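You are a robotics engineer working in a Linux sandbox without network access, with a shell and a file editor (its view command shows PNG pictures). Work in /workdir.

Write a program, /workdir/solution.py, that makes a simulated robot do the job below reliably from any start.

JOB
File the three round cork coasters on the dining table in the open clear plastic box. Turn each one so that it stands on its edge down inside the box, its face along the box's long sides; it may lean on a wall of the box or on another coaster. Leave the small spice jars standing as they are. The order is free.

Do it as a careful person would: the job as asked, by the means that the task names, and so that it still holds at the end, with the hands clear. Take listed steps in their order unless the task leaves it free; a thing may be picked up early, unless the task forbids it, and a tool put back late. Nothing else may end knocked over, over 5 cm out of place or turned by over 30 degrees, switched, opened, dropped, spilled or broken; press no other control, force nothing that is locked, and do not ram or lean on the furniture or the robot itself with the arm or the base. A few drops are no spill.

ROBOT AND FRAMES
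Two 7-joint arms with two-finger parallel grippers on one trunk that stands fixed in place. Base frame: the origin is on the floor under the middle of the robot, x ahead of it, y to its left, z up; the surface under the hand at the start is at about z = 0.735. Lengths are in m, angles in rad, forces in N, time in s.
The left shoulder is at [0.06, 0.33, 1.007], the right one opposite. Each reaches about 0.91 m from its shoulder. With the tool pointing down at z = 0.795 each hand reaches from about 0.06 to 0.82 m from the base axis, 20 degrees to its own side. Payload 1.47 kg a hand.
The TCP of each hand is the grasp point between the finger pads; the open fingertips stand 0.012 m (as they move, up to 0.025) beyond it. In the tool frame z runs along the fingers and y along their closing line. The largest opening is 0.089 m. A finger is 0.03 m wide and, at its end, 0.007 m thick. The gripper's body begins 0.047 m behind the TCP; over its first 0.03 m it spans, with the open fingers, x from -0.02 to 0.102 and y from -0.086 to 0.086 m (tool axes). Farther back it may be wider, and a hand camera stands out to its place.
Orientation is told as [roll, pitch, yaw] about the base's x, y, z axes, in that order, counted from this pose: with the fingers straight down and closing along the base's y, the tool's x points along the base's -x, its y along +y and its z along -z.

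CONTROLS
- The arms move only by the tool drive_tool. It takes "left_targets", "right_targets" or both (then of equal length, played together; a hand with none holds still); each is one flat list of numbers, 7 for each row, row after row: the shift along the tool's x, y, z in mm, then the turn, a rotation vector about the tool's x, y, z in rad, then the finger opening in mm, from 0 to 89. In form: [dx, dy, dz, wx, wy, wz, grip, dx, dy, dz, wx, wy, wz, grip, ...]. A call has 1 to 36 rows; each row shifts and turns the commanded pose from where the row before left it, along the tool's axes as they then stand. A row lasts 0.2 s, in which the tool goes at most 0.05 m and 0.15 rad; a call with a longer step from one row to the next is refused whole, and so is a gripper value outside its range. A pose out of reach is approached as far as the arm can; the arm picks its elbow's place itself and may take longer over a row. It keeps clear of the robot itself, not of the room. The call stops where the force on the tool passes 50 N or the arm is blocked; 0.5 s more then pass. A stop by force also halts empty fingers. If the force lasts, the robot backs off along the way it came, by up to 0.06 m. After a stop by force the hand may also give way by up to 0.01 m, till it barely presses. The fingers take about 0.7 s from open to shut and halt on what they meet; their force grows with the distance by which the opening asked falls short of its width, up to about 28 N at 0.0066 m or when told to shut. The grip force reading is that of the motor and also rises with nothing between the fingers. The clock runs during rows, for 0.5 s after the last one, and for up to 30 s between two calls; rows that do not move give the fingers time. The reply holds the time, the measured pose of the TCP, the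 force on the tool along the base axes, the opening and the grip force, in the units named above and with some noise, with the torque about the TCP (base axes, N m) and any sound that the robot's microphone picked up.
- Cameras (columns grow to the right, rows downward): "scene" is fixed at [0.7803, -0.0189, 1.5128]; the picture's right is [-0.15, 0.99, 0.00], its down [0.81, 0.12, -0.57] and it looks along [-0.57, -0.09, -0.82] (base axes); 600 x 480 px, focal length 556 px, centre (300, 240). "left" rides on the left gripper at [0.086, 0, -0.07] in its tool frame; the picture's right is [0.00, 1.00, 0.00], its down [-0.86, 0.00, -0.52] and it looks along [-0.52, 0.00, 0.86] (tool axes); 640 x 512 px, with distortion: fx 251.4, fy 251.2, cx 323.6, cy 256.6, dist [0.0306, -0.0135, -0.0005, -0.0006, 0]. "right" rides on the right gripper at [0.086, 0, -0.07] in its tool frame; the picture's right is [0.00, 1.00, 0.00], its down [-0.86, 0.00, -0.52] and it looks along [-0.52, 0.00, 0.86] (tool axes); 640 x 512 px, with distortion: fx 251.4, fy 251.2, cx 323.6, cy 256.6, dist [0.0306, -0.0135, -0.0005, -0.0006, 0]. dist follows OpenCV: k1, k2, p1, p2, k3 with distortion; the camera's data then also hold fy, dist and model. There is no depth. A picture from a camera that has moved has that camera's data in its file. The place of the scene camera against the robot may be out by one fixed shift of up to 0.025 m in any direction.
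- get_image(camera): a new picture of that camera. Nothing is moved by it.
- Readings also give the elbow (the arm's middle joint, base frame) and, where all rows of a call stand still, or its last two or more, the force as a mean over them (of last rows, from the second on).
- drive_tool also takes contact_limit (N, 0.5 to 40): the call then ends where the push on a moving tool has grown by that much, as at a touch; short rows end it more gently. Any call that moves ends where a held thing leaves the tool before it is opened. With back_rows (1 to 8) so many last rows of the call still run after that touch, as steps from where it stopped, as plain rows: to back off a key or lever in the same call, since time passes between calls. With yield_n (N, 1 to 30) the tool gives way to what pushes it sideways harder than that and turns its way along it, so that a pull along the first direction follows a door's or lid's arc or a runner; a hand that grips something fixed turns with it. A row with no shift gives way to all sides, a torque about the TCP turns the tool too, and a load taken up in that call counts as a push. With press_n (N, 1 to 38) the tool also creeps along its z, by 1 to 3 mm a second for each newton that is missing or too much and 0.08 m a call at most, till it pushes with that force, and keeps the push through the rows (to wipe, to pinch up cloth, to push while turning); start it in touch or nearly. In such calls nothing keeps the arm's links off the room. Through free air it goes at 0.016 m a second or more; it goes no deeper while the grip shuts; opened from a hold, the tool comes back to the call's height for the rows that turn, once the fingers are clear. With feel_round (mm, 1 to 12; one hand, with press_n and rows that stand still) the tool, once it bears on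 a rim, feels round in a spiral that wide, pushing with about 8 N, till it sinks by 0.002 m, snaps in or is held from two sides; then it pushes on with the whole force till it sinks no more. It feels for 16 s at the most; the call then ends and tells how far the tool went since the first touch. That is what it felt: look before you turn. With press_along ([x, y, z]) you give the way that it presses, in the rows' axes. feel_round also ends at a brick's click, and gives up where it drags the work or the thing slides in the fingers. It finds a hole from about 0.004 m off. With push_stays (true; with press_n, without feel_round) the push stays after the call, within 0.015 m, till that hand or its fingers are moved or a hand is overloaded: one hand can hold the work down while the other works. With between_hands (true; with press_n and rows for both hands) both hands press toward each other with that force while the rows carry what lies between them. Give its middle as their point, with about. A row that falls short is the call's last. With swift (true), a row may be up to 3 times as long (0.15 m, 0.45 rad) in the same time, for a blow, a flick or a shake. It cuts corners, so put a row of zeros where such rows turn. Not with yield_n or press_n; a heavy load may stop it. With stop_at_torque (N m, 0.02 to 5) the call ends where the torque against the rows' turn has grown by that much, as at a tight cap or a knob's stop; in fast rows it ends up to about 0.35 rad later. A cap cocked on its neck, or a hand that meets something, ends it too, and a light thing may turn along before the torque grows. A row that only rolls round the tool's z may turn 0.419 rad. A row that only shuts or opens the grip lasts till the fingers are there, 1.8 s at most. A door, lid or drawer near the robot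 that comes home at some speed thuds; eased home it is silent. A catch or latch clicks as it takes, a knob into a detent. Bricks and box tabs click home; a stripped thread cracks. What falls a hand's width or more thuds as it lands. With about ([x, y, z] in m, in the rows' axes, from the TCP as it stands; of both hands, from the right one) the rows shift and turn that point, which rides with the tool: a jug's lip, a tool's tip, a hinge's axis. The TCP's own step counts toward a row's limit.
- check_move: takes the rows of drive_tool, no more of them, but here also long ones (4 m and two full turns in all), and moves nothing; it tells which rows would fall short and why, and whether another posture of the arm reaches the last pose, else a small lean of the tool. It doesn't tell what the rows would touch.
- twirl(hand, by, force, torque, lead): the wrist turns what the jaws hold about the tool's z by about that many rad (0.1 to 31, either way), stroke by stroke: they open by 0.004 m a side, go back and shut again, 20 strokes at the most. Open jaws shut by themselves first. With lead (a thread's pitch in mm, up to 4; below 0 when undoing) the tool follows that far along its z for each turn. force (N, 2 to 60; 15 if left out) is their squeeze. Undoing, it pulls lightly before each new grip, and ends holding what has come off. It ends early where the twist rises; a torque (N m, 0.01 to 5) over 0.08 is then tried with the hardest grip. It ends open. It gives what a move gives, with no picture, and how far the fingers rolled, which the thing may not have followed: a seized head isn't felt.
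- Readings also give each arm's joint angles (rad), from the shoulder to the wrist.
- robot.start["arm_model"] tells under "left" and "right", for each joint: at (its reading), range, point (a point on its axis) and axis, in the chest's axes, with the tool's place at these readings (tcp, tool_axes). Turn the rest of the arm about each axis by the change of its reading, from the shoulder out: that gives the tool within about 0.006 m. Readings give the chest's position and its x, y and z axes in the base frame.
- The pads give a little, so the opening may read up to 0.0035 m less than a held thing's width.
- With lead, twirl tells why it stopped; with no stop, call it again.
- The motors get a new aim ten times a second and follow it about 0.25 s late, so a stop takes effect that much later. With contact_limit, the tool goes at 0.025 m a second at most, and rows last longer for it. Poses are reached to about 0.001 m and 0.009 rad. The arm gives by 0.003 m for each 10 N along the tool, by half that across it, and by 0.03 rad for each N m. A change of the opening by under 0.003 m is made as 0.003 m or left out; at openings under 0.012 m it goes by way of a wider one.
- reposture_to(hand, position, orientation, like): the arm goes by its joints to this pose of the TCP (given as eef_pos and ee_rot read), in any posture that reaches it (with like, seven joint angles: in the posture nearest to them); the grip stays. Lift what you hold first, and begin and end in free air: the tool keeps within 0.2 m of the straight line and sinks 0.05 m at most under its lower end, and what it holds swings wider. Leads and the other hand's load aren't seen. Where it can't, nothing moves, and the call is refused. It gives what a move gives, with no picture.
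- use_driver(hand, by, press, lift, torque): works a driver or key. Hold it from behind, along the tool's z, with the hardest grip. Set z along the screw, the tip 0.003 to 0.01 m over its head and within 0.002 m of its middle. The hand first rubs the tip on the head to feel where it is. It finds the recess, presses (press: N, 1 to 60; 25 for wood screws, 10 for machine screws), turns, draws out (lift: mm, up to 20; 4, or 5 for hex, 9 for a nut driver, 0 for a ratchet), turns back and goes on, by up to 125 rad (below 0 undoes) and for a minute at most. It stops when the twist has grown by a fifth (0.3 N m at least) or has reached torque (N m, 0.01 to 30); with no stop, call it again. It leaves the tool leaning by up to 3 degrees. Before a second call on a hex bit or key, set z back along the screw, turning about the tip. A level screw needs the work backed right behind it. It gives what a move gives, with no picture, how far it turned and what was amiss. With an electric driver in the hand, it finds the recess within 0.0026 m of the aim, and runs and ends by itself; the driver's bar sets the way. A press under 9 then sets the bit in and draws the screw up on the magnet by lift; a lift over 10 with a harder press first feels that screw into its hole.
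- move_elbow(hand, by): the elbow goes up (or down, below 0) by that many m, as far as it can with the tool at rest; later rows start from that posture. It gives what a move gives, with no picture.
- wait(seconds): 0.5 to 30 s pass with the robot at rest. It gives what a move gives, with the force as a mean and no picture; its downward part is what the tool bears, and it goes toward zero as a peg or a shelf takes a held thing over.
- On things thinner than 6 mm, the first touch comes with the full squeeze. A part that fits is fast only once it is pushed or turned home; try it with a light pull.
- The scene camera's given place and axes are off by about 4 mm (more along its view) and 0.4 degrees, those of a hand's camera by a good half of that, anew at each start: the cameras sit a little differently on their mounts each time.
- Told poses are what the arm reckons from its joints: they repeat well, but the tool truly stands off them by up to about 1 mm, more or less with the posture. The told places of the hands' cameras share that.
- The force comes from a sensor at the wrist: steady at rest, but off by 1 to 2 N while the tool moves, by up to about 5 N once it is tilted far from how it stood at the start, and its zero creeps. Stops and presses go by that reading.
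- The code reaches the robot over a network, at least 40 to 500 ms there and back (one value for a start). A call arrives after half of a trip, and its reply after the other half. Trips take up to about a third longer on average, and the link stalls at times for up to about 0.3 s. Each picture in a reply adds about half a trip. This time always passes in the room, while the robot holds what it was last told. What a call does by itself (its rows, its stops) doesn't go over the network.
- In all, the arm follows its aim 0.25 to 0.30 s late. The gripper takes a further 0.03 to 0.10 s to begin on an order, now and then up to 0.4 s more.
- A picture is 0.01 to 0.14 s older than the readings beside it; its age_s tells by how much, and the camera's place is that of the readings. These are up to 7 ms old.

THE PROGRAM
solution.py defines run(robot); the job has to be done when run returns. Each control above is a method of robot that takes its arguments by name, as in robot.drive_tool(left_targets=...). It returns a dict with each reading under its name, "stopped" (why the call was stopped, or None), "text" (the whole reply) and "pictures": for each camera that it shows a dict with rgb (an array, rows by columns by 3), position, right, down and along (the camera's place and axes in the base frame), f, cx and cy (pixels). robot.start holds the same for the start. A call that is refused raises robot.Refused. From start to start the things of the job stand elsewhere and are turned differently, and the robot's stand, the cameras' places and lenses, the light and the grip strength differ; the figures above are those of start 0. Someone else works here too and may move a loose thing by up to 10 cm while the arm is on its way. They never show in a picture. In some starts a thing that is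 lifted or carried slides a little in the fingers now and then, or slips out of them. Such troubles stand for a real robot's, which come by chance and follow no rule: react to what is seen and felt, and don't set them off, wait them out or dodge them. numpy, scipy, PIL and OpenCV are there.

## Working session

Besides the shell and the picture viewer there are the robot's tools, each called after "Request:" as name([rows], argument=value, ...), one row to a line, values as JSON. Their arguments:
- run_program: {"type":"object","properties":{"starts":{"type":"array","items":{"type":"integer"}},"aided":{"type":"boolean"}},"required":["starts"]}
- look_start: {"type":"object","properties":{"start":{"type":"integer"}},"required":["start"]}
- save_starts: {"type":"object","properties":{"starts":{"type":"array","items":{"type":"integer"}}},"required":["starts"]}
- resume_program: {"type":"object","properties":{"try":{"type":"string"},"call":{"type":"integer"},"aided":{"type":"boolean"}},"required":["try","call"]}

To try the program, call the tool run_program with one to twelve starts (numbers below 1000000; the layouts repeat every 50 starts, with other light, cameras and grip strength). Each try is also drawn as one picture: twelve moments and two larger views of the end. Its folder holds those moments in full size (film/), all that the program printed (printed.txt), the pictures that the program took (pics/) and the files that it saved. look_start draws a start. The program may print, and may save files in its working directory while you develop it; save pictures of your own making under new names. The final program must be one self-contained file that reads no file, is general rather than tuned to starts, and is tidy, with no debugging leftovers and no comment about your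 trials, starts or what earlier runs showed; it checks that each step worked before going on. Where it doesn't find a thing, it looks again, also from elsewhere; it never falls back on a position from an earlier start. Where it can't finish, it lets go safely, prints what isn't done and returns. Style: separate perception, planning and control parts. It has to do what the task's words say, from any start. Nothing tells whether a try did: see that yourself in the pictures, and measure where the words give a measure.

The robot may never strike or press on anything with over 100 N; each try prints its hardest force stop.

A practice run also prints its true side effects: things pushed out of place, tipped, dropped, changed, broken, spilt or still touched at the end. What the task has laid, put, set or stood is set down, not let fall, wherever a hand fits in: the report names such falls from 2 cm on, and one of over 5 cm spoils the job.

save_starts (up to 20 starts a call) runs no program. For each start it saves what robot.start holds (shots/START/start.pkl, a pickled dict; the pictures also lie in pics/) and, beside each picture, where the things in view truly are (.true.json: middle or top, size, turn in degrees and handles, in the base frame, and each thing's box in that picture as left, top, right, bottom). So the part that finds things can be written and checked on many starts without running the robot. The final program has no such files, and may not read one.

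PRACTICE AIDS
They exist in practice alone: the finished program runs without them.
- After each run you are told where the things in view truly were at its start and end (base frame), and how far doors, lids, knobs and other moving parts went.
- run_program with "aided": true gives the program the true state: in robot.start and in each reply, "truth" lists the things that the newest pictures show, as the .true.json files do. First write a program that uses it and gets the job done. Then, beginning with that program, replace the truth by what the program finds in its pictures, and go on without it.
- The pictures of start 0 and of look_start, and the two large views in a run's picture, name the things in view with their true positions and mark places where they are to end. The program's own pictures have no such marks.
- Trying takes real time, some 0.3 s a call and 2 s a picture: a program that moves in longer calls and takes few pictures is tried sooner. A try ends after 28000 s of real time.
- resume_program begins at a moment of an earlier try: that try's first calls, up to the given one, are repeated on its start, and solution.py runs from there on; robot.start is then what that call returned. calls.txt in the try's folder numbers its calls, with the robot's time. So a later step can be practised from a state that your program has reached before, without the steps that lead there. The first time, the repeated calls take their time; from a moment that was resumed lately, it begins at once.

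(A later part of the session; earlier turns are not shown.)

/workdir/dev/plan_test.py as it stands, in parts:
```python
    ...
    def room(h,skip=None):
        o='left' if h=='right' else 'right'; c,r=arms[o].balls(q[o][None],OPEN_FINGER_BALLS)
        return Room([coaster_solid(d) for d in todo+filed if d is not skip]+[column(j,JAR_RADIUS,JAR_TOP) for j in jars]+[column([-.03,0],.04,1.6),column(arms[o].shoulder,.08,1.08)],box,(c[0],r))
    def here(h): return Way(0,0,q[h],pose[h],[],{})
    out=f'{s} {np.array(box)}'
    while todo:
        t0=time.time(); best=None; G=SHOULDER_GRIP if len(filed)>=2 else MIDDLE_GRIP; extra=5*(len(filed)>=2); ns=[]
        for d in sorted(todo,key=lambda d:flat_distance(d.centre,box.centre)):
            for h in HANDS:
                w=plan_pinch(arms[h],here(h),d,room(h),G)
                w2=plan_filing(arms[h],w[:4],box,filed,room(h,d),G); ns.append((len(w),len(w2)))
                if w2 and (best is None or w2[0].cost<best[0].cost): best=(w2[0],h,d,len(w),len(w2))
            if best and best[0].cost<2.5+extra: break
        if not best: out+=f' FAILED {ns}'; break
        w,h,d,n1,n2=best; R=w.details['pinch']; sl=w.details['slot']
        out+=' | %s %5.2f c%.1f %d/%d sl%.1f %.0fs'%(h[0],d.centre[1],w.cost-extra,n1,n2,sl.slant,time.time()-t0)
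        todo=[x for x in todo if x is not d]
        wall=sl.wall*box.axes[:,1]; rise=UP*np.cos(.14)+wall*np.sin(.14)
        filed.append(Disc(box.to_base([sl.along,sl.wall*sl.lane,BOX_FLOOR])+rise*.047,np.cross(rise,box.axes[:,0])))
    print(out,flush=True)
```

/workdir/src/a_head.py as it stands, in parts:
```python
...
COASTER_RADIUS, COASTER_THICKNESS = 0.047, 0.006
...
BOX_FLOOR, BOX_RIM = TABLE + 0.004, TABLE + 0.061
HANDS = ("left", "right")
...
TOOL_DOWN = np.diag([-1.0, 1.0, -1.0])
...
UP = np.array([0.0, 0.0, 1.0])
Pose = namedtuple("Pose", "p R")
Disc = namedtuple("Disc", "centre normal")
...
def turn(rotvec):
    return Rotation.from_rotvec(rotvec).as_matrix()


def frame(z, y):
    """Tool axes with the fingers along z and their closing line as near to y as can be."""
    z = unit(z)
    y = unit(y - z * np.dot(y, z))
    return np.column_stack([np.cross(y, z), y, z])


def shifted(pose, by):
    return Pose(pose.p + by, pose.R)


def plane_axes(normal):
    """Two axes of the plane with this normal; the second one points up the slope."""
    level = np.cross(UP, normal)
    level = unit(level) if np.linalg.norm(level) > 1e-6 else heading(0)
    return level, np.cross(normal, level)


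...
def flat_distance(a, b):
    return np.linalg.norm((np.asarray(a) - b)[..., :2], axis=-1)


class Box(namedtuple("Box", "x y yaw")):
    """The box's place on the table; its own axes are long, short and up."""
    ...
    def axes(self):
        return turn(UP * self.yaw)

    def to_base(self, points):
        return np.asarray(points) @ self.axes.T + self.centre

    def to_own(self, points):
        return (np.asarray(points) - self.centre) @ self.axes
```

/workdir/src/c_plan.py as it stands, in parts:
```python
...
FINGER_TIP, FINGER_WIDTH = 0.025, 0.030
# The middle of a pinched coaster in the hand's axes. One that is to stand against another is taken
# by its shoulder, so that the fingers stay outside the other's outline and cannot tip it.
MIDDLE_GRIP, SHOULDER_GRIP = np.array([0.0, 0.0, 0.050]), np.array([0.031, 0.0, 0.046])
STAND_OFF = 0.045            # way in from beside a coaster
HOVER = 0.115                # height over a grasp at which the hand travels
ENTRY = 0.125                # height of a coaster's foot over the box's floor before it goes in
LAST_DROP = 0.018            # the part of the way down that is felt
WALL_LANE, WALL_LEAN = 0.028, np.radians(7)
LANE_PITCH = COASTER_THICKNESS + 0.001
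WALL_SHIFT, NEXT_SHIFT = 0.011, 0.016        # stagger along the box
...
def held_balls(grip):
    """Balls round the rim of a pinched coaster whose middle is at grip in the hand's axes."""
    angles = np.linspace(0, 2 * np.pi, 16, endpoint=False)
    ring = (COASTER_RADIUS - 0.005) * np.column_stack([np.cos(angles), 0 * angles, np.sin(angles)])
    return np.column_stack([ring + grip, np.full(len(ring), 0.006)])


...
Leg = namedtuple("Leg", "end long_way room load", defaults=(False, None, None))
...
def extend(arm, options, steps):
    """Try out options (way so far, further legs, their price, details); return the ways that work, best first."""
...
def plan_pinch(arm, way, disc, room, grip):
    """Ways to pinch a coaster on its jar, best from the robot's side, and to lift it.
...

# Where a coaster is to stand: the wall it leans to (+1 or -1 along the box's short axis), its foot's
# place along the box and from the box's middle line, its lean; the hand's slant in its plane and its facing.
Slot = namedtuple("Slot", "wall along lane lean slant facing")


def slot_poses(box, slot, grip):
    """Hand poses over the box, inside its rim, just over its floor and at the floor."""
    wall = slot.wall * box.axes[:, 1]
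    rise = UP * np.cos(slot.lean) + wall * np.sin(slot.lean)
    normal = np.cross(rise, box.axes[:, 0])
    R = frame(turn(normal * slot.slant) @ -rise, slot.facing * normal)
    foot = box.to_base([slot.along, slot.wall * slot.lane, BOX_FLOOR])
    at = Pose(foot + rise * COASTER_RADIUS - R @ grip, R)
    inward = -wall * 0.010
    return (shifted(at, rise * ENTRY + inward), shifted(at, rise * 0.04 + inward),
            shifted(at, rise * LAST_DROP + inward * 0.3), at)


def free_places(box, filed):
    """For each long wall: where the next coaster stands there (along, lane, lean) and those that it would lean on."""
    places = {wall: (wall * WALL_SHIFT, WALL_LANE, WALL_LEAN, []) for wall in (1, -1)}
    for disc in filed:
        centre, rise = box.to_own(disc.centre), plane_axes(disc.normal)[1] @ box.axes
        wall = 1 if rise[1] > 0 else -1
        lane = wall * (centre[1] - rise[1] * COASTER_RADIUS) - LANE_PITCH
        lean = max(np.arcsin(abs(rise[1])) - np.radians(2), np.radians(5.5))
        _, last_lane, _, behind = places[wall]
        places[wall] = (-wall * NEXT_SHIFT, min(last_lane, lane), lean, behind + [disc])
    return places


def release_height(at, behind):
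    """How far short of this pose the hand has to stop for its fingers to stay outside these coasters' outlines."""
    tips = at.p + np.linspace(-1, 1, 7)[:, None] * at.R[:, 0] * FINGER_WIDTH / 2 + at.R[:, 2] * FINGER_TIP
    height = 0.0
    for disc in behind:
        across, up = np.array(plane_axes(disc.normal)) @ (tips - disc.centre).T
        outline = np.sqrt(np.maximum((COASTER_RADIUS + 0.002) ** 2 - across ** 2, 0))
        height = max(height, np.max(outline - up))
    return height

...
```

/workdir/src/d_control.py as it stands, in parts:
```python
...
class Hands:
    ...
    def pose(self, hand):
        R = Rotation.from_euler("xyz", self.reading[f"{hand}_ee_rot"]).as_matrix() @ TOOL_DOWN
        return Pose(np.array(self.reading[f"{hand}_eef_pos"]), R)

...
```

Request:
resume_program(try="009_start0", call=20, aided=true)

```text
start 0: the program ran to its end; ended at 222 s after 82 calls; force stops 0; side effects: coaster is still touched; picture: runs/014_start0/film.png
truly, at the start (base frame, m): cork coaster middle [0.37, -0.05, 0.834], turned 90.0 degrees; food box top [0.513, -0.037, 0.739], turned -62.0 degrees; cork coaster middle [0.45, 0.13, 0.834], turned 90.0 degrees; cork coaster middle [0.45, -0.25, 0.834], turned 90.0 degrees; spice jar middle [0.45, 0.13, 0.781], turned 90.0 degrees; spice jar middle [0.45, -0.25, 0.781], turned 90.0 degrees; autumn mug middle [0.588, -0.539, 0.788], turned -130.0 degrees; food box middle [0.513, -0.037, 0.765], turned -62.0 degrees; spice jar middle [0.37, -0.05, 0.781], turned 90.0 degrees; plastic box lid middle [0.625, -0.675, 0.988], turned 130.0 degrees; round trivet middle [0.772, -0.189, 0.739], turned 90.0 degrees
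truly, at the end (base frame, m): cork coaster middle [0.37, -0.05, 0.834], turned 90.0 degrees; food box top [0.518, -0.039, 0.739], turned -62.0 degrees; cork coaster middle [0.547, -0.034, 0.824], turned -18.0 degrees; cork coaster middle [0.45, -0.25, 0.834], turned 90.0 degrees; food box middle [0.518, -0.039, 0.765], turned -62.0 degrees; lid middle [0.45, 0.13, 0.823], turned 90.0 degrees; spice jar middle [0.37, -0.05, 0.781], turned 90.0 degrees; spice jar middle [0.45, 0.13, 0.781], turned 90.0 degrees; spice jar middle [0.45, -0.25, 0.781], turned 90.0 degrees; round trivet middle [0.772, -0.189, 0.739], turned 90.0 degrees; autumn mug middle [0.588, -0.539, 0.788], turned -130.0 degrees; plastic tub middle [0.445, -0.76, 0.805], turned 90.0 degrees; oilcloth clip middle [0.232, -0.63, 0.723], turned 90.0 degrees
w 40.3 [] [ 0.513 -0.037 -1.082]
(0.028, 0, 0, 5.3) met [ 0.0004 -0.0007 -0.0011] 47.2 [(27, 12, 786, 0)] [ 0.513 -0.037 -1.082]
   open 48.5 [(23, 16, 785, 5)] [ 0.513 -0.037 -1.082]
   pushed 0.014 50.4 [(31, 16, 785, 7)] [ 0.513 -0.037 -1.082]
   wait 55.7 [(31, 16, 785, 7)] [ 0.513 -0.037 -1.082]
(0.028, -7, 0, 5.3) met [ 0.0004  0.0006 -0.0003] 68.5 [(20, 9, 785, 8)] [ 0.516 -0.038 -1.065]
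   open 69.8 [(16, 8, 785, 12)] [ 0.516 -0.038 -1.065]
   pushed 0.022 72.2 [(33, 8, 785, 9)] [ 0.516 -0.038 -1.065]
   wait 77.6 [(33, 8, 785, 9)] [ 0.516 -0.038 -1.065]
(0.028, -14, 0, 5.3) met [ 0.001  0.    -0.   ] 92.1 [(16, 10, 784, 14)] [ 0.517 -0.038 -1.065]
   open 93.4 [(13, 10, 783, 19)] [ 0.517 -0.038 -1.065]
   pushed 0.031 96.5 [(33, 10, 785, 7)] [ 0.517 -0.038 -1.065]
   wait 101.8 [(33, 10, 785, 7)] [ 0.517 -0.038 -1.065]
(0.026, -7, -0.2, 5.3) met [-0.     -0.0005  0.0001] 116.0 [(19, 10, 786, 7)] [ 0.517 -0.038 -1.082]
   open 117.3 [(15, 9, 785, 11)] [ 0.517 -0.038 -1.082]
   pushed 0.022 119.8 [(33, 5, 785, 10)] [ 0.517 -0.038 -1.082]
   wait 125.1 [(33, 5, 785, 10)] [ 0.517 -0.038 -1.082]
(0.028, -7, 0, 4) met [ 0.      0.0004 -0.0002] 139.1 [(23, 11, 785, 7)] [ 0.517 -0.038 -1.082]
   open 140.4 [(19, 11, 785, 12)] [ 0.517 -0.038 -1.082]
   pushed 0.021 142.7 [(33, 11, 785, 6)] [ 0.517 -0.038 -1.082]
   wait 148.0 [(33, 11, 785, 6)] [ 0.517 -0.038 -1.082]
(0.028, -7, 0, 3) met [ 0.0003  0.0003 -0.0007] 161.1 [(22, 10, 785, 7)] [ 0.517 -0.039 -1.082]
   open 162.4 [(19, 10, 785, 11)] [ 0.517 -0.039 -1.082]
   pushed 0.019 164.7 [(34, 10, 785, 8)] [ 0.517 -0.039 -1.082]
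   wait 169.9 [(34, 10, 785, 8)] [ 0.517 -0.039 -1.082]
(0.028, -7, 0, 7) met [ 0.0005  0.0004 -0.0004] 183.3 [(22, 10, 785, 7)] [ 0.518 -0.039 -1.082]
   open 184.6 [(17, 10, 785, 12)] [ 0.518 -0.039 -1.082]
   pushed 0.024 187.3 [(33, 10, 785, 8)] [ 0.518 -0.039 -1.082]
   wait 192.7 [(33, 10, 785, 8)] [ 0.518 -0.039 -1.082]
(0.028, -7, 0, 8.5) met [-0.0005 -0.0004 -0.0005] 205.8 [(20, 11, 785, 7)] [ 0.518 -0.039 -1.082]
   open 207.1 [(17, 10, 785, 12)] [ 0.518 -0.039 -1.082]
   pushed 0.026 209.8 [(33, 11, 785, 9)] [ 0.518 -0.039 -1.082]
   wait 215.1 [(33, 10, 785, 9)] [ 0.518 -0.039 -1.082]
```

```bash
cd /workdir && cut -c1-110 runs/014_start0/printed.txt
```

```text
w 40.3 [] [ 0.513 -0.037 -1.082]
(0.028, 0, 0, 5.3) met [ 0.0004 -0.0007 -0.0011] 47.2 [(27, 12, 786, 0)] [ 0.513 -0.037 -1.082]
   open 48.5 [(23, 16, 785, 5)] [ 0.513 -0.037 -1.082]
   pushed 0.014 50.4 [(31, 16, 785, 7)] [ 0.513 -0.037 -1.082]
   wait 55.7 [(31, 16, 785, 7)] [ 0.513 -0.037 -1.082]
(0.028, -7, 0, 5.3) met [ 0.0004  0.0006 -0.0003] 68.5 [(20, 9, 785, 8)] [ 0.516 -0.038 -1.065]
   open 69.8 [(16, 8, 785, 12)] [ 0.516 -0.038 -1.065]
   pushed 0.022 72.2 [(33, 8, 785, 9)] [ 0.516 -0.038 -1.065]
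   wait 77.6 [(33, 8, 785, 9)] [ 0.516 -0.038 -1.065]
(0.028, -14, 0, 5.3) met [ 0.001  0.    -0.   ] 92.1 [(16, 10, 784, 14)] [ 0.517 -0.038 -1.065]
   open 93.4 [(13, 10, 783, 19)] [ 0.517 -0.038 -1.065]
   pushed 0.031 96.5 [(33, 10, 785, 7)] [ 0.517 -0.038 -1.065]
   wait 101.8 [(33, 10, 785, 7)] [ 0.517 -0.038 -1.065]
(0.026, -7, -0.2, 5.3) met [-0.     -0.0005  0.0001] 116.0 [(19, 10, 786, 7)] [ 0.517 -0.038 -1.082]
   open 117.3 [(15, 9, 785, 11)] [ 0.517 -0.038 -1.082]
   pushed 0.022 119.8 [(33, 5, 785, 10)] [ 0.517 -0.038 -1.082]
   wait 125.1 [(33, 5, 785, 10)] [ 0.517 -0.038 -1.082]
(0.028, -7, 0, 4) met [ 0.      0.0004 -0.0002] 139.1 [(23, 11, 785, 7)] [ 0.517 -0.038 -1.082]
   open 140.4 [(19, 11, 785, 12)] [ 0.517 -0.038 -1.082]
   pushed 0.021 142.7 [(33, 11, 785, 6)] [ 0.517 -0.038 -1.082]
   wait 148.0 [(33, 11, 785, 6)] [ 0.517 -0.038 -1.082]
(0.028, -7, 0, 3) met [ 0.0003  0.0003 -0.0007] 161.1 [(22, 10, 785, 7)] [ 0.517 -0.039 -1.082]
   open 162.4 [(19, 10, 785, 11)] [ 0.517 -0.039 -1.082]
   pushed 0.019 164.7 [(34, 10, 785, 8)] [ 0.517 -0.039 -1.082]
   wait 169.9 [(34, 10, 785, 8)] [ 0.517 -0.039 -1.082]
(0.028, -7, 0, 7) met [ 0.0005  0.0004 -0.0004] 183.3 [(22, 10, 785, 7)] [ 0.518 -0.039 -1.082]
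   open 184.6 [(17, 10, 785, 12)] [ 0.518 -0.039 -1.082]
   pushed 0.024 187.3 [(33, 10, 785, 8)] [ 0.518 -0.039 -1.082]
   wait 192.7 [(33, 10, 785, 8)] [ 0.518 -0.039 -1.082]
(0.028, -7, 0, 8.5) met [-0.0005 -0.0004 -0.0005] 205.8 [(20, 11, 785, 7)] [ 0.518 -0.039 -1.082]
   open 207.1 [(17, 10, 785, 12)] [ 0.518 -0.039 -1.082]
   pushed 0.026 209.8 [(33, 11, 785, 9)] [ 0.518 -0.039 -1.082]
   wait 215.1 [(33, 10, 785, 9)] [ 0.518 -0.039 -1.082]
```

```bash
cd /workdir && python - <<'E'
s=open('src/c_plan.py').read()
a=s.index("# The middle of a pinched coaster"); b=s.index("STAND_OFF =")
s=s[:a]+'''# The middle of a pinched coaster in the hand's axes. One that is to stand against another is taken
# by its shoulder, so that the fingers stay outside the other's outline and cannot tip it.
MIDDLE_GRIP = np.array([0.0, 0.0, 0.050])
SHOULDER_GRIPS = np.array([[0.031, 0, 0.046], [-0.031, 0, 0.046], [0.014, 0, 0.054], [-0.014, 0, 0.054]])
'''+s[b:]
s=s.replace("LANE_PITCH = COASTER","TIPPING_LEAN = np.radians(5)                 # a coaster let go at this lean comes to rest on its wall\nLANE_PITCH = COASTER")
a=s.index("# Where a coaster is to stand")
s=s[:a]+'''# Where a coaster is to stand: the wall it leans to (+1 or -1 along the box's short axis), its foot's
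# place along the box and from the box's middle line, and the coasters it leans on; and how the hand
# holds it there: its lean to that wall, the hand's slant in the coaster's plane and its facing.
Slot = namedtuple("Slot", "wall along lane behind lean slant facing")


def slot_poses(box, slot, grip):
    """Hand poses over the box, inside its rim, just over its floor and at the floor."""
    wall = slot.wall * box.axes[:, 1]
    rise = UP * np.cos(slot.lean) + wall * np.sin(slot.lean)
    normal = np.cross(rise, box.axes[:, 0])
    R = frame(turn(normal * slot.slant) @ -rise, slot.facing * normal)
    foot = box.to_base([slot.along, slot.wall * slot.lane, BOX_FLOOR])
    at = Pose(foot + rise * COASTER_RADIUS - R @ grip, R)
    inward = -wall * 0.010 * (slot.lean > 0)
    return (shifted(at, rise * ENTRY + inward), shifted(at, rise * 0.04 + inward),
            shifted(at, rise * LAST_DROP + inward * 0.3), at)


def free_places(box, filed):
    """For each long wall: the next coaster's place (along, lane), those behind it, and its lean at rest."""
    places = {wall: (wall * WALL_SHIFT, WALL_LANE, [], WALL_LEAN) for wall in (1, -1)}
    for disc in filed:
        centre, rise = box.to_own(disc.centre), plane_axes(disc.normal)[1] @ box.axes
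        wall = 1 if rise[1] > 0 else -1
        _, last_lane, behind, _ = places[wall]
        lane = min(last_lane, wall * (centre[1] - rise[1] * COASTER_RADIUS) - LANE_PITCH)
        lean = max(np.arcsin(abs(rise[1])) - np.radians(2), TIPPING_LEAN)
        places[wall] = (-np.copysign(NEXT_SHIFT, centre[0]), lane, behind + [disc], lean)
    return places


def fingertips(pose):
    """Points along the ends of the nearly shut fingers."""
    return pose.p + np.linspace(-0.5, 0.5, 7)[:, None] * pose.R[:, 0] * FINGER_WIDTH + pose.R[:, 2] * FINGER_TIP


def release_height(at, behind):
    """How far short of this pose the hand has to stop for its fingers to clear the rim and these coasters."""
    tips = fingertips(at)
    height = max(0.0, BOX_RIM + 0.003 - tips[:, 2].min())
    for disc in behind:
        across, up = np.array(plane_axes(disc.normal)) @ (tips - disc.centre).T
        outline = np.sqrt(np.maximum((COASTER_RADIUS + 0.002) ** 2 - across ** 2, 0))
        height = max(height, np.max(outline - up))
    return height


def priced_slots(box, filed, grip):
    """Every way to stand the next coaster, with its price, the cheapest first.

    Far from the robot the hand may lean back from the wall; it then tips the coaster over after letting go.
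    """
    slots = []
    for (wall, (along, lane, behind, lean)), back, slant, facing in itertools.product(
            free_places(box, filed).items(), np.radians([0, 7, 14, 21]), np.radians(range(-36, 37, 12)), (1, -1)):
        slot = Slot(wall, along, lane, behind, lean - back, slant, facing)
        fall = release_height(slot_poses(box, slot, grip)[-1], behind)
        crowding = 5 * (len(behind) - len(filed) // 2)
        slots.append((crowding + 2 * slant ** 2 + 2.5 * back + (fall / 0.010) ** 2, slot))
    return sorted(slots, key=lambda priced: priced[0])


def plan_filing(arm, ways, box, filed, room, grip):
    """Ways on from these ways that stand the pinched coaster in the box, best first."""
    load, slots, found = held_balls(grip), priced_slots(box, filed, grip), []
    outside = room._replace(box=None, solids=[s for s in room.solids if not any(s.centre is d.centre for d in filed)])
    for first in range(0, len(slots), 16):
        if not ways or found and found[0].cost < ways[0].cost + slots[first][0] + 0.6:
            break
        options = []
        for price, slot in slots[first:first + 16]:
            over, _, _, at = slot_poses(box, slot, grip)
            for way, long_way in itertools.product(ways, (False, True)):
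                legs = [Leg(over, long_way, room, load), Leg(shifted(at, UP * 0.002), False, outside, load)]
                options.append((way, legs, price, {"slot": slot}))
        found = sorted(found + extend(arm, options, [24, 5]), key=lambda way: way.cost)
    return found
'''
open('src/c_plan.py','w').write(s)
s=open('dev/plan_test.py').read()
a=s.index("    while todo:")
s=s[:a]+'''    while todo:
        t0=time.time(); best=None; ns=[]
        for G in (SHOULDER_GRIPS if len(filed)>=2 else [MIDDLE_GRIP]):
          for d in sorted(todo,key=lambda d:flat_distance(d.centre,box.centre)):
            for h in HANDS:
                w=plan_pinch(arms[h],here(h),d,room(h),G)
                w2=plan_filing(arms[h],w[:4],box,filed,room(h,d),G); ns.append((len(w),len(w2)))
                if w2 and (best is None or w2[0].cost<best[0].cost): best=(w2[0],h,d,G)
            if best and best[0].cost<2.5: break
          if best and best[0].cost<2.0: break
        if not best: out+=f' FAILED {ns}'; break
        w,h,d,G=best; R=w.details['pinch']; sl=w.details['slot']
        out+=' | %s %5.2f c%.1f sl%3.0f ln%3.0f f%.0f %.0fs'%(h[0],d.centre[1],w.cost,np.degrees(sl.slant),np.degrees(sl.lean),1000*release_height(slot_poses(box,sl,G)[-1],sl.behind),time.time()-t0)
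        todo=[x for x in todo if x is not d]
        wall=sl.wall*box.axes[:,1]; rise=UP*np.cos(.14)+wall*np.sin(.14)
        filed.append(Disc(box.to_base([sl.along,sl.wall*sl.lane,BOX_FLOOR])+rise*.047,np.cross(rise,box.axes[:,0])))
    print(out,G[0],flush=True)
'''
open('dev/plan_test.py','w').write(s)
E
export OMP_NUM_THREADS=1; python dev/plan_test.py 0 1 6 7 9 13 15 20 > dev/p1.txt & OMP_NUM_THREADS=1 python dev/plan_test.py 22 23 25 30 32 34 35 36 > dev/p2.txt; wait; cat dev/p1.txt dev/p2.txt
```

```text
0 [ 0.51 -0.04 -1.08] | l  0.13 c1.4 sl-12 ln  7 f0 1s | l -0.05 c2.1 sl  0 ln  7 f0 1s | r -0.25 c1.6 sl 12 ln  6 f2 1s 0.031
1 [0.68 0.12 2.86] | l  0.18 c1.5 sl  0 ln  7 f0 1s | l  0.00 c2.3 sl  0 ln  7 f0 0s | r -0.20 c2.3 sl 12 ln -8 f3 2s 0.031
6 [0.71 0.02 1.22] | l  0.13 c1.4 sl  0 ln  7 f0 1s | l -0.05 c2.4 sl 12 ln-14 f0 1s | r -0.25 c1.6 sl-12 ln  6 f2 1s 0.031
7 [ 0.55 -0.27  1.64] | r -0.25 c1.4 sl-12 ln  7 f0 1s | r -0.05 c2.0 sl  0 ln  7 f0 1s | l  0.13 c2.3 sl 12 ln -8 f3 2s -0.031
9 [0.66 0.18 1.2 ] | l  0.18 c1.4 sl  0 ln  7 f0 1s | l  0.00 c2.5 sl  0 ln  0 f0 1s | r -0.20 c1.7 sl-12 ln  6 f2 0s 0.031
13 [0.72 0.16 1.24] | l  0.18 c1.4 sl  0 ln  7 f0 1s | l  0.00 c2.2 sl  0 ln -7 f0 1s | r -0.20 c2.1 sl-24 ln  6 f5 2s -0.014
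15 [ 0.77  0.09 -3.  ] | l  0.18 c1.5 sl 12 ln  7 f0 1s | l  0.00 c2.1 sl 24 ln  7 f0 1s | r -0.20 c2.9 sl 12 ln-15 f4 2s 0.031
20 [0.6  0.14 3.04] | l  0.18 c1.4 sl  0 ln  7 f0 1s | l  0.00 c2.2 sl  0 ln  7 f0 0s | r -0.20 c2.0 sl 12 ln -1 f2 2s 0.031
22 [0.71 0.1  1.55] | l  0.18 c1.4 sl 12 ln  7 f0 1s | r -0.20 c2.6 sl-12 ln-14 f0 1s | r  0.00 c1.8 sl-12 ln  6 f2 1s -0.031
23 [ 0.57 -0.19  1.5 ] | r -0.20 c1.4 sl  0 ln  7 f0 1s | r  0.00 c2.0 sl  0 ln  7 f0 0s | l  0.18 c1.9 sl 12 ln -1 f2 1s 0.031
25 [ 0.69  0.03 -3.12] | l  0.18 c1.5 sl 12 ln  7 f0 1s | l  0.00 c2.4 sl 12 ln  7 f0 0s | r -0.20 c1.7 sl 12 ln  6 f2 1s 0.031
30 [0.73 0.15 0.16] | l  0.23 c1.5 sl-12 ln  7 f0 1s | l  0.05 c2.4 sl-12 ln  7 f0 1s | r -0.15 c2.8 sl-12 ln-15 f4 2s 0.031
32 [0.74 0.14 0.37] | l  0.18 c1.5 sl  0 ln  7 f0 1s | r -0.20 c2.0 sl-24 ln  7 f0 1s | l  0.00 c1.9 sl-12 ln  6 f2 1s -0.031
34 [ 0.72  0.14 -1.66] | l  0.23 c1.4 sl-12 ln  7 f0 1s | l  0.05 c2.1 sl  0 ln -7 f0 1s | r -0.15 c2.1 sl 24 ln  6 f5 2s -0.014
35 [ 0.67  0.03 -1.5 ] | l  0.13 c1.4 sl-12 ln  7 f0 1s | r -0.25 c2.2 sl 12 ln -7 f0 1s | r -0.05 c1.7 sl 12 ln  6 f2 1s -0.031
36 [ 0.51 -0.01  2.16] | r  0.05 c2.5 sl-12 ln  7 f0 1s | r -0.15 c1.4 sl  0 ln  7 f0 1s | l  0.23 c1.5 sl 12 ln  6 f2 1s 0.031
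```

```bash
cd /workdir && cat > dev/data.py <<'E'
import pickle,glob,os,json
exec(open('/workdir/src/a_head.py').read())
np.set_printoptions(precision=3,suppress=True,linewidth=200)
def records(run):
    """Every logged picture with the latest readings and the truth."""
    log=pickle.load(open(run+'/log.pkl','rb')); reading=None; box=None; out=[]
    for i,(n,k,r,tag) in enumerate(log):
        if 'clock' in r and 'left_eef_pos' in r: reading=r
        T=r.get('truth') or []
        b=[t for t in T if t['name']=='food box' and 'centre' in t]
        if b: box=Box(*b[0]['centre'][:2],np.radians(b[0]['yaw']))
        for cam,p in r['pictures'].items():
            pic=dict(p); pic['rgb']=cv2.imdecode(p['rgb'],1)[...,::-1].copy()
            d=dict(run=run,i=i,cam=cam,pic=pic,box=box,truth=T,tag=tag,coasters=[t for t in T if t['name']=='cork coaster'],kind='scene' if cam=='scene' else 'start' if i==0 else '')
            if cam!='scene':
                P=Pose(np.array(reading[cam+'_eef_pos']),Rotation.from_euler('xyz',reading[cam+'_ee_rot']).as_matrix()@TOOL_DOWN); w=reading[cam+'_width']; d['pose']=P; d['width']=w
                if i:
                    down=-P.R[2,2]>.6; held=w<.01
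                    d['kind']=('park' if abs(P.p[2]-1.06)<.005 and abs(abs(P.p[1])-.42)<.01 else 'survey' if abs(P.p[2]-1.04)<.005 and abs(abs(P.p[1])-.22)<.01 else
                      ('overbox' if P.p[2]>.935 else 'mouth' if P.p[2]>.875 else 'low') if down and held else 'after' if down else 'lifted' if held else 'over' if P.p[2]>.9 else 'beside')
            out.append(d)
    return out
def runs(pat='*'): return sorted(os.path.dirname(p) for p in glob.glob(f'/workdir/runs/{pat}/log.pkl'))
def project(pic,X):
    R=np.array([pic['right'],pic['down'],pic['along']]); x=(np.asarray(X,float)-pic['position'])@R.T
    u=x[...,0]/x[...,2]; v=x[...,1]/x[...,2]
    if 'dist' in pic:
        k1,k2,p1,p2,k3=pic['dist']; r=u*u+v*v; g=1+k1*r+k2*r*r
        u,v=u*g+2*p1*u*v+p2*(r+2*u*u),v*g+p1*(r+2*v*v)+2*p2*u*v
    return np.stack([pic['cx']+pic['f']*u,pic['cy']+pic.get('fy',pic['f'])*v],-1)
def sheet(ims,cols,scale=1,path='/workdir/dev/v.png'):
    h=max(i.shape[0] for i in ims); w=max(i.shape[1] for i in ims); out=[]
    for im in ims:
        if im.ndim==2: im=np.dstack([im]*3)
        c=np.zeros((h,w,3),np.uint8); c[:im.shape[0],:im.shape[1]]=np.clip(im,0,255); out.append(c)
    while len(out)%cols: out.append(np.zeros_like(out[0]))
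    g=np.vstack([np.hstack(out[i:i+cols]) for i in range(0,len(out),cols)])
    cv2.imwrite(path,cv2.resize(g,None,fx=scale,fy=scale,interpolation=cv2.INTER_AREA if scale<1 else cv2.INTER_CUBIC)[...,::-1])
E
python - <<'E'
exec(open('dev/data.py').read())
import collections
c=collections.Counter(); ims=[]
for r in runs():
    R=records(r)
    for d in R: c[d['kind']]+=1
    if '011' in r:
        d=[d for d in R if d['kind']=='overbox'][0]; ims.append(d['pic']['rgb'][30:330,170:470])
print(c,len(runs())); print({k:(v if k!='rgb' else 0) for k,v in d['pic'].items()})
sheet(ims,4,1.3)
E
```

```text
Traceback (most recent call last):
  File "<stdin>", line 5, in <module>
  File "<string>", line 7, in records
ValueError: too many values to unpack (expected 4)
```

View /workdir/dev/v.png

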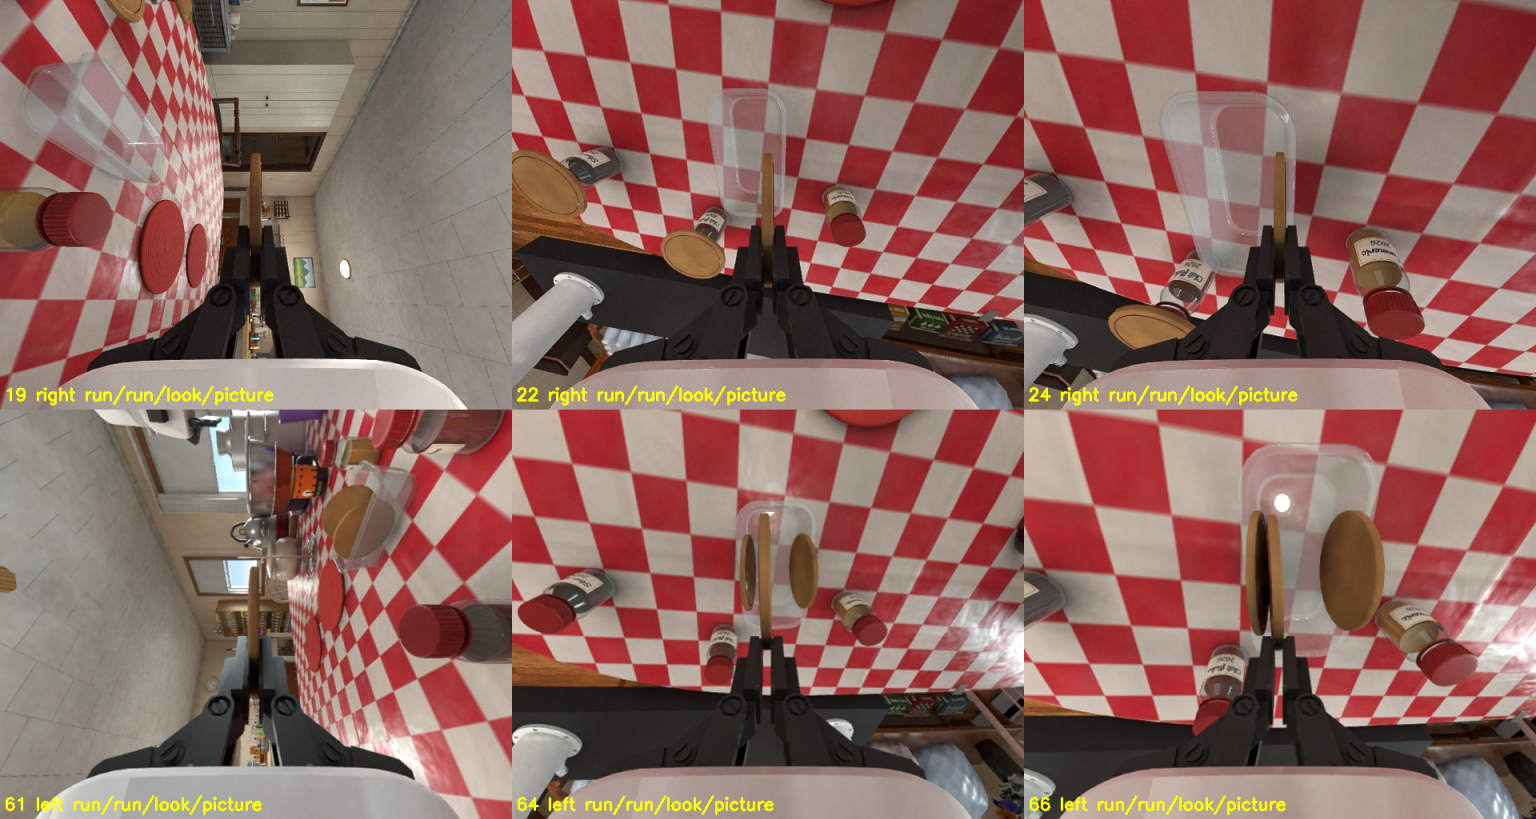

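```bash
cd /workdir && for f in runs/003*/log.pkl runs/004*/log.pkl; do [ -f $f ] && mv $f $f.old; done; python - <<'E'
exec(open('dev/data.py').read())
import collections
c=collections.Counter(); ims=[]
for r in runs():
    R=records(r)
    for d in R: c[d['kind']]+=1
    if '011' in r:
        d=[d for d in R if d['kind']=='overbox'][0]; ims.append(d['pic']['rgb'][30:330,170:470])
print(c,len(runs())); print({k:(v if k!='rgb' else 0) for k,v in d['pic'].items()})
sheet(ims,4,1.3)
E
```

```text
Counter({'park': 108, 'scene': 64, 'over': 64, 'beside': 64, 'lifted': 64, 'overbox': 64, 'low': 64, 'after': 64, 'mouth': 46, 'start': 44, 'survey': 44}) 22
{'position': array([ 0.774, -0.305,  1.509]), 'right': array([0.573, 0.82 , 0.   ]), 'down': array([ 0.645, -0.451, -0.616]), 'along': array([-0.505,  0.353, -0.788]), 'f': 580.2, 'cx': 300.0, 'cy': 240.0, 'age_s': 0.06, 'rgb': 0}
```

View /workdir/dev/v.png

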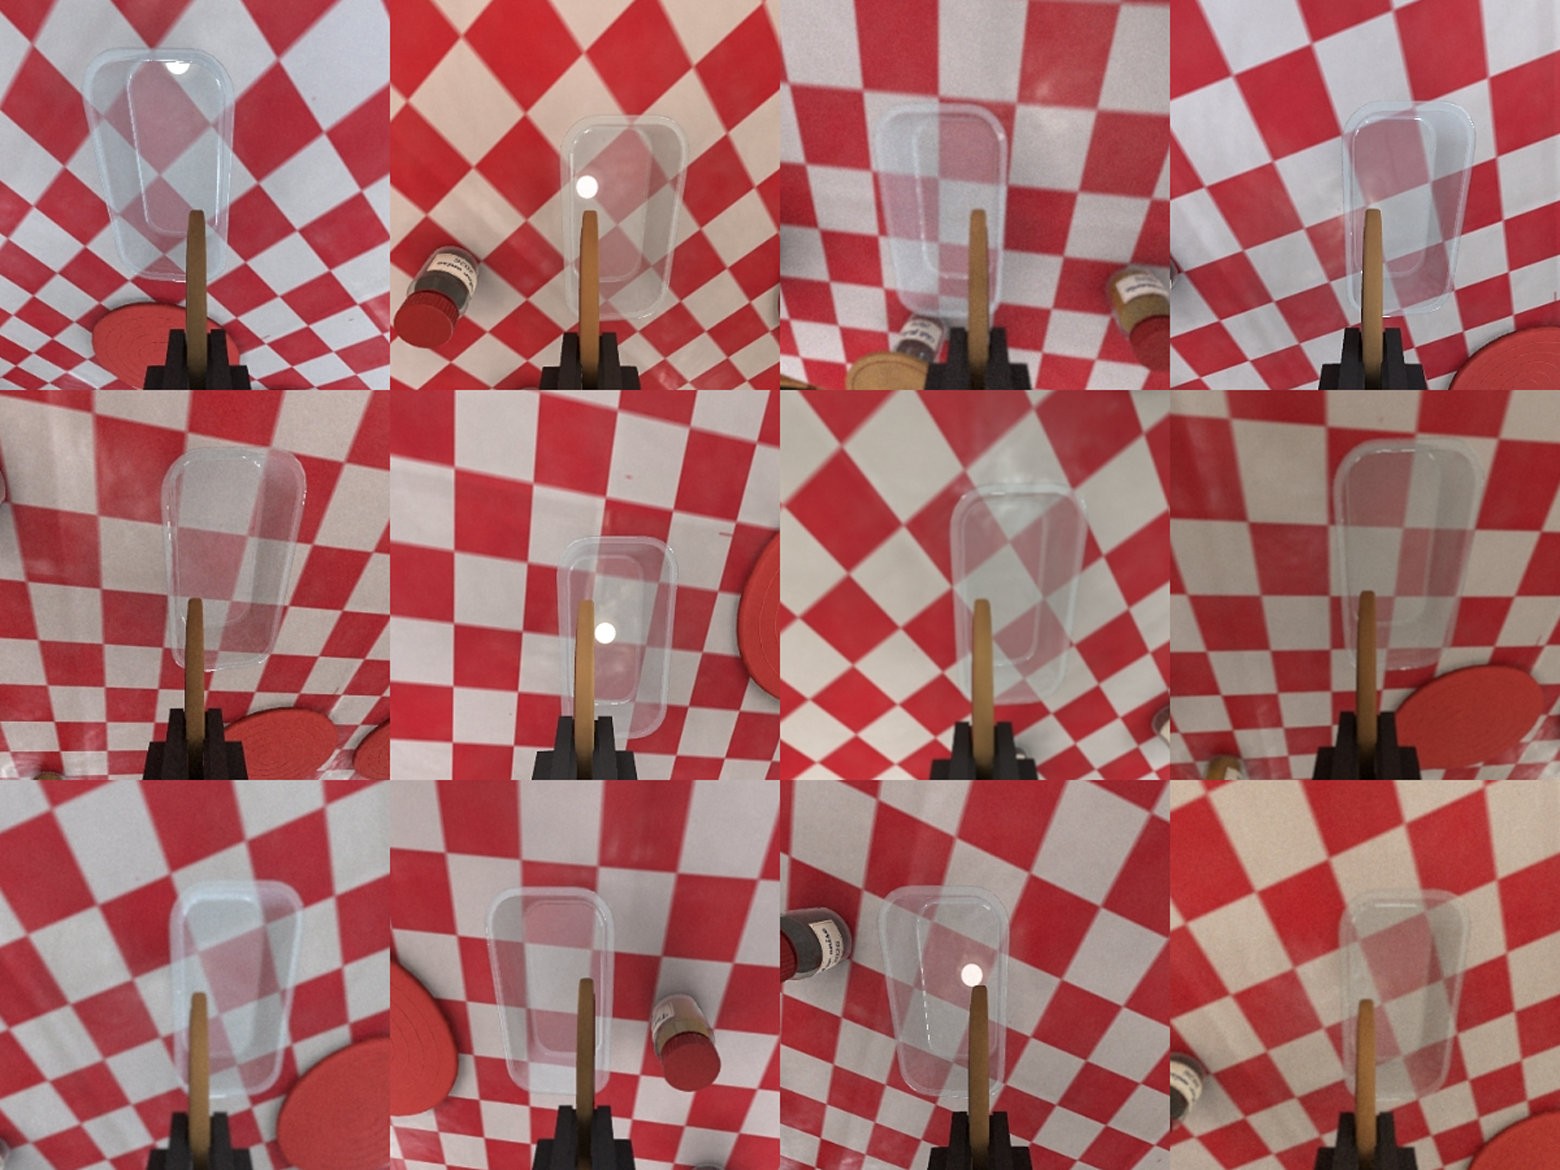

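```bash
cd /workdir && cat > dev/feat.py <<'E'
def balanced(rgb):
    im=cv2.GaussianBlur(rgb.astype(np.float32),(0,0),.7)
    red=im[...,0]>2.2*im[...,1]+10
    near=cv2.dilate(red.astype(np.uint8),np.ones((11,11),np.uint8))>0
    px=im[near]; g=px[:,1]; white=np.median(px[g>np.percentile(g,80)],axis=0)
    return im/white,white
E
python - <<'E'
exec(open('dev/data.py').read()); exec(open('dev/feat.py').read())
ims=[]
for r,kind,k in (('011_start11','survey',0),('011_start12','scene',1),('011_start16','overbox',2),('011_start9','survey',1)):
    d=[d for d in records('runs/'+r) if d['kind']==kind][k]; c,w=balanced(d['pic']['rgb']); print(w)
    R,G,B=c[...,0],c[...,1],c[...,2]
    ims+=[c*200,(1-G/(R+.02))*300,128+(G-B)/(R+.1)*400]
sheet(ims,3,.85)
E
```

```text
[215.077 181.004 168.856]
[175.611 165.11  165.93 ]
[223.717 205.953 197.019]
[201.859 166.431 148.657]
```

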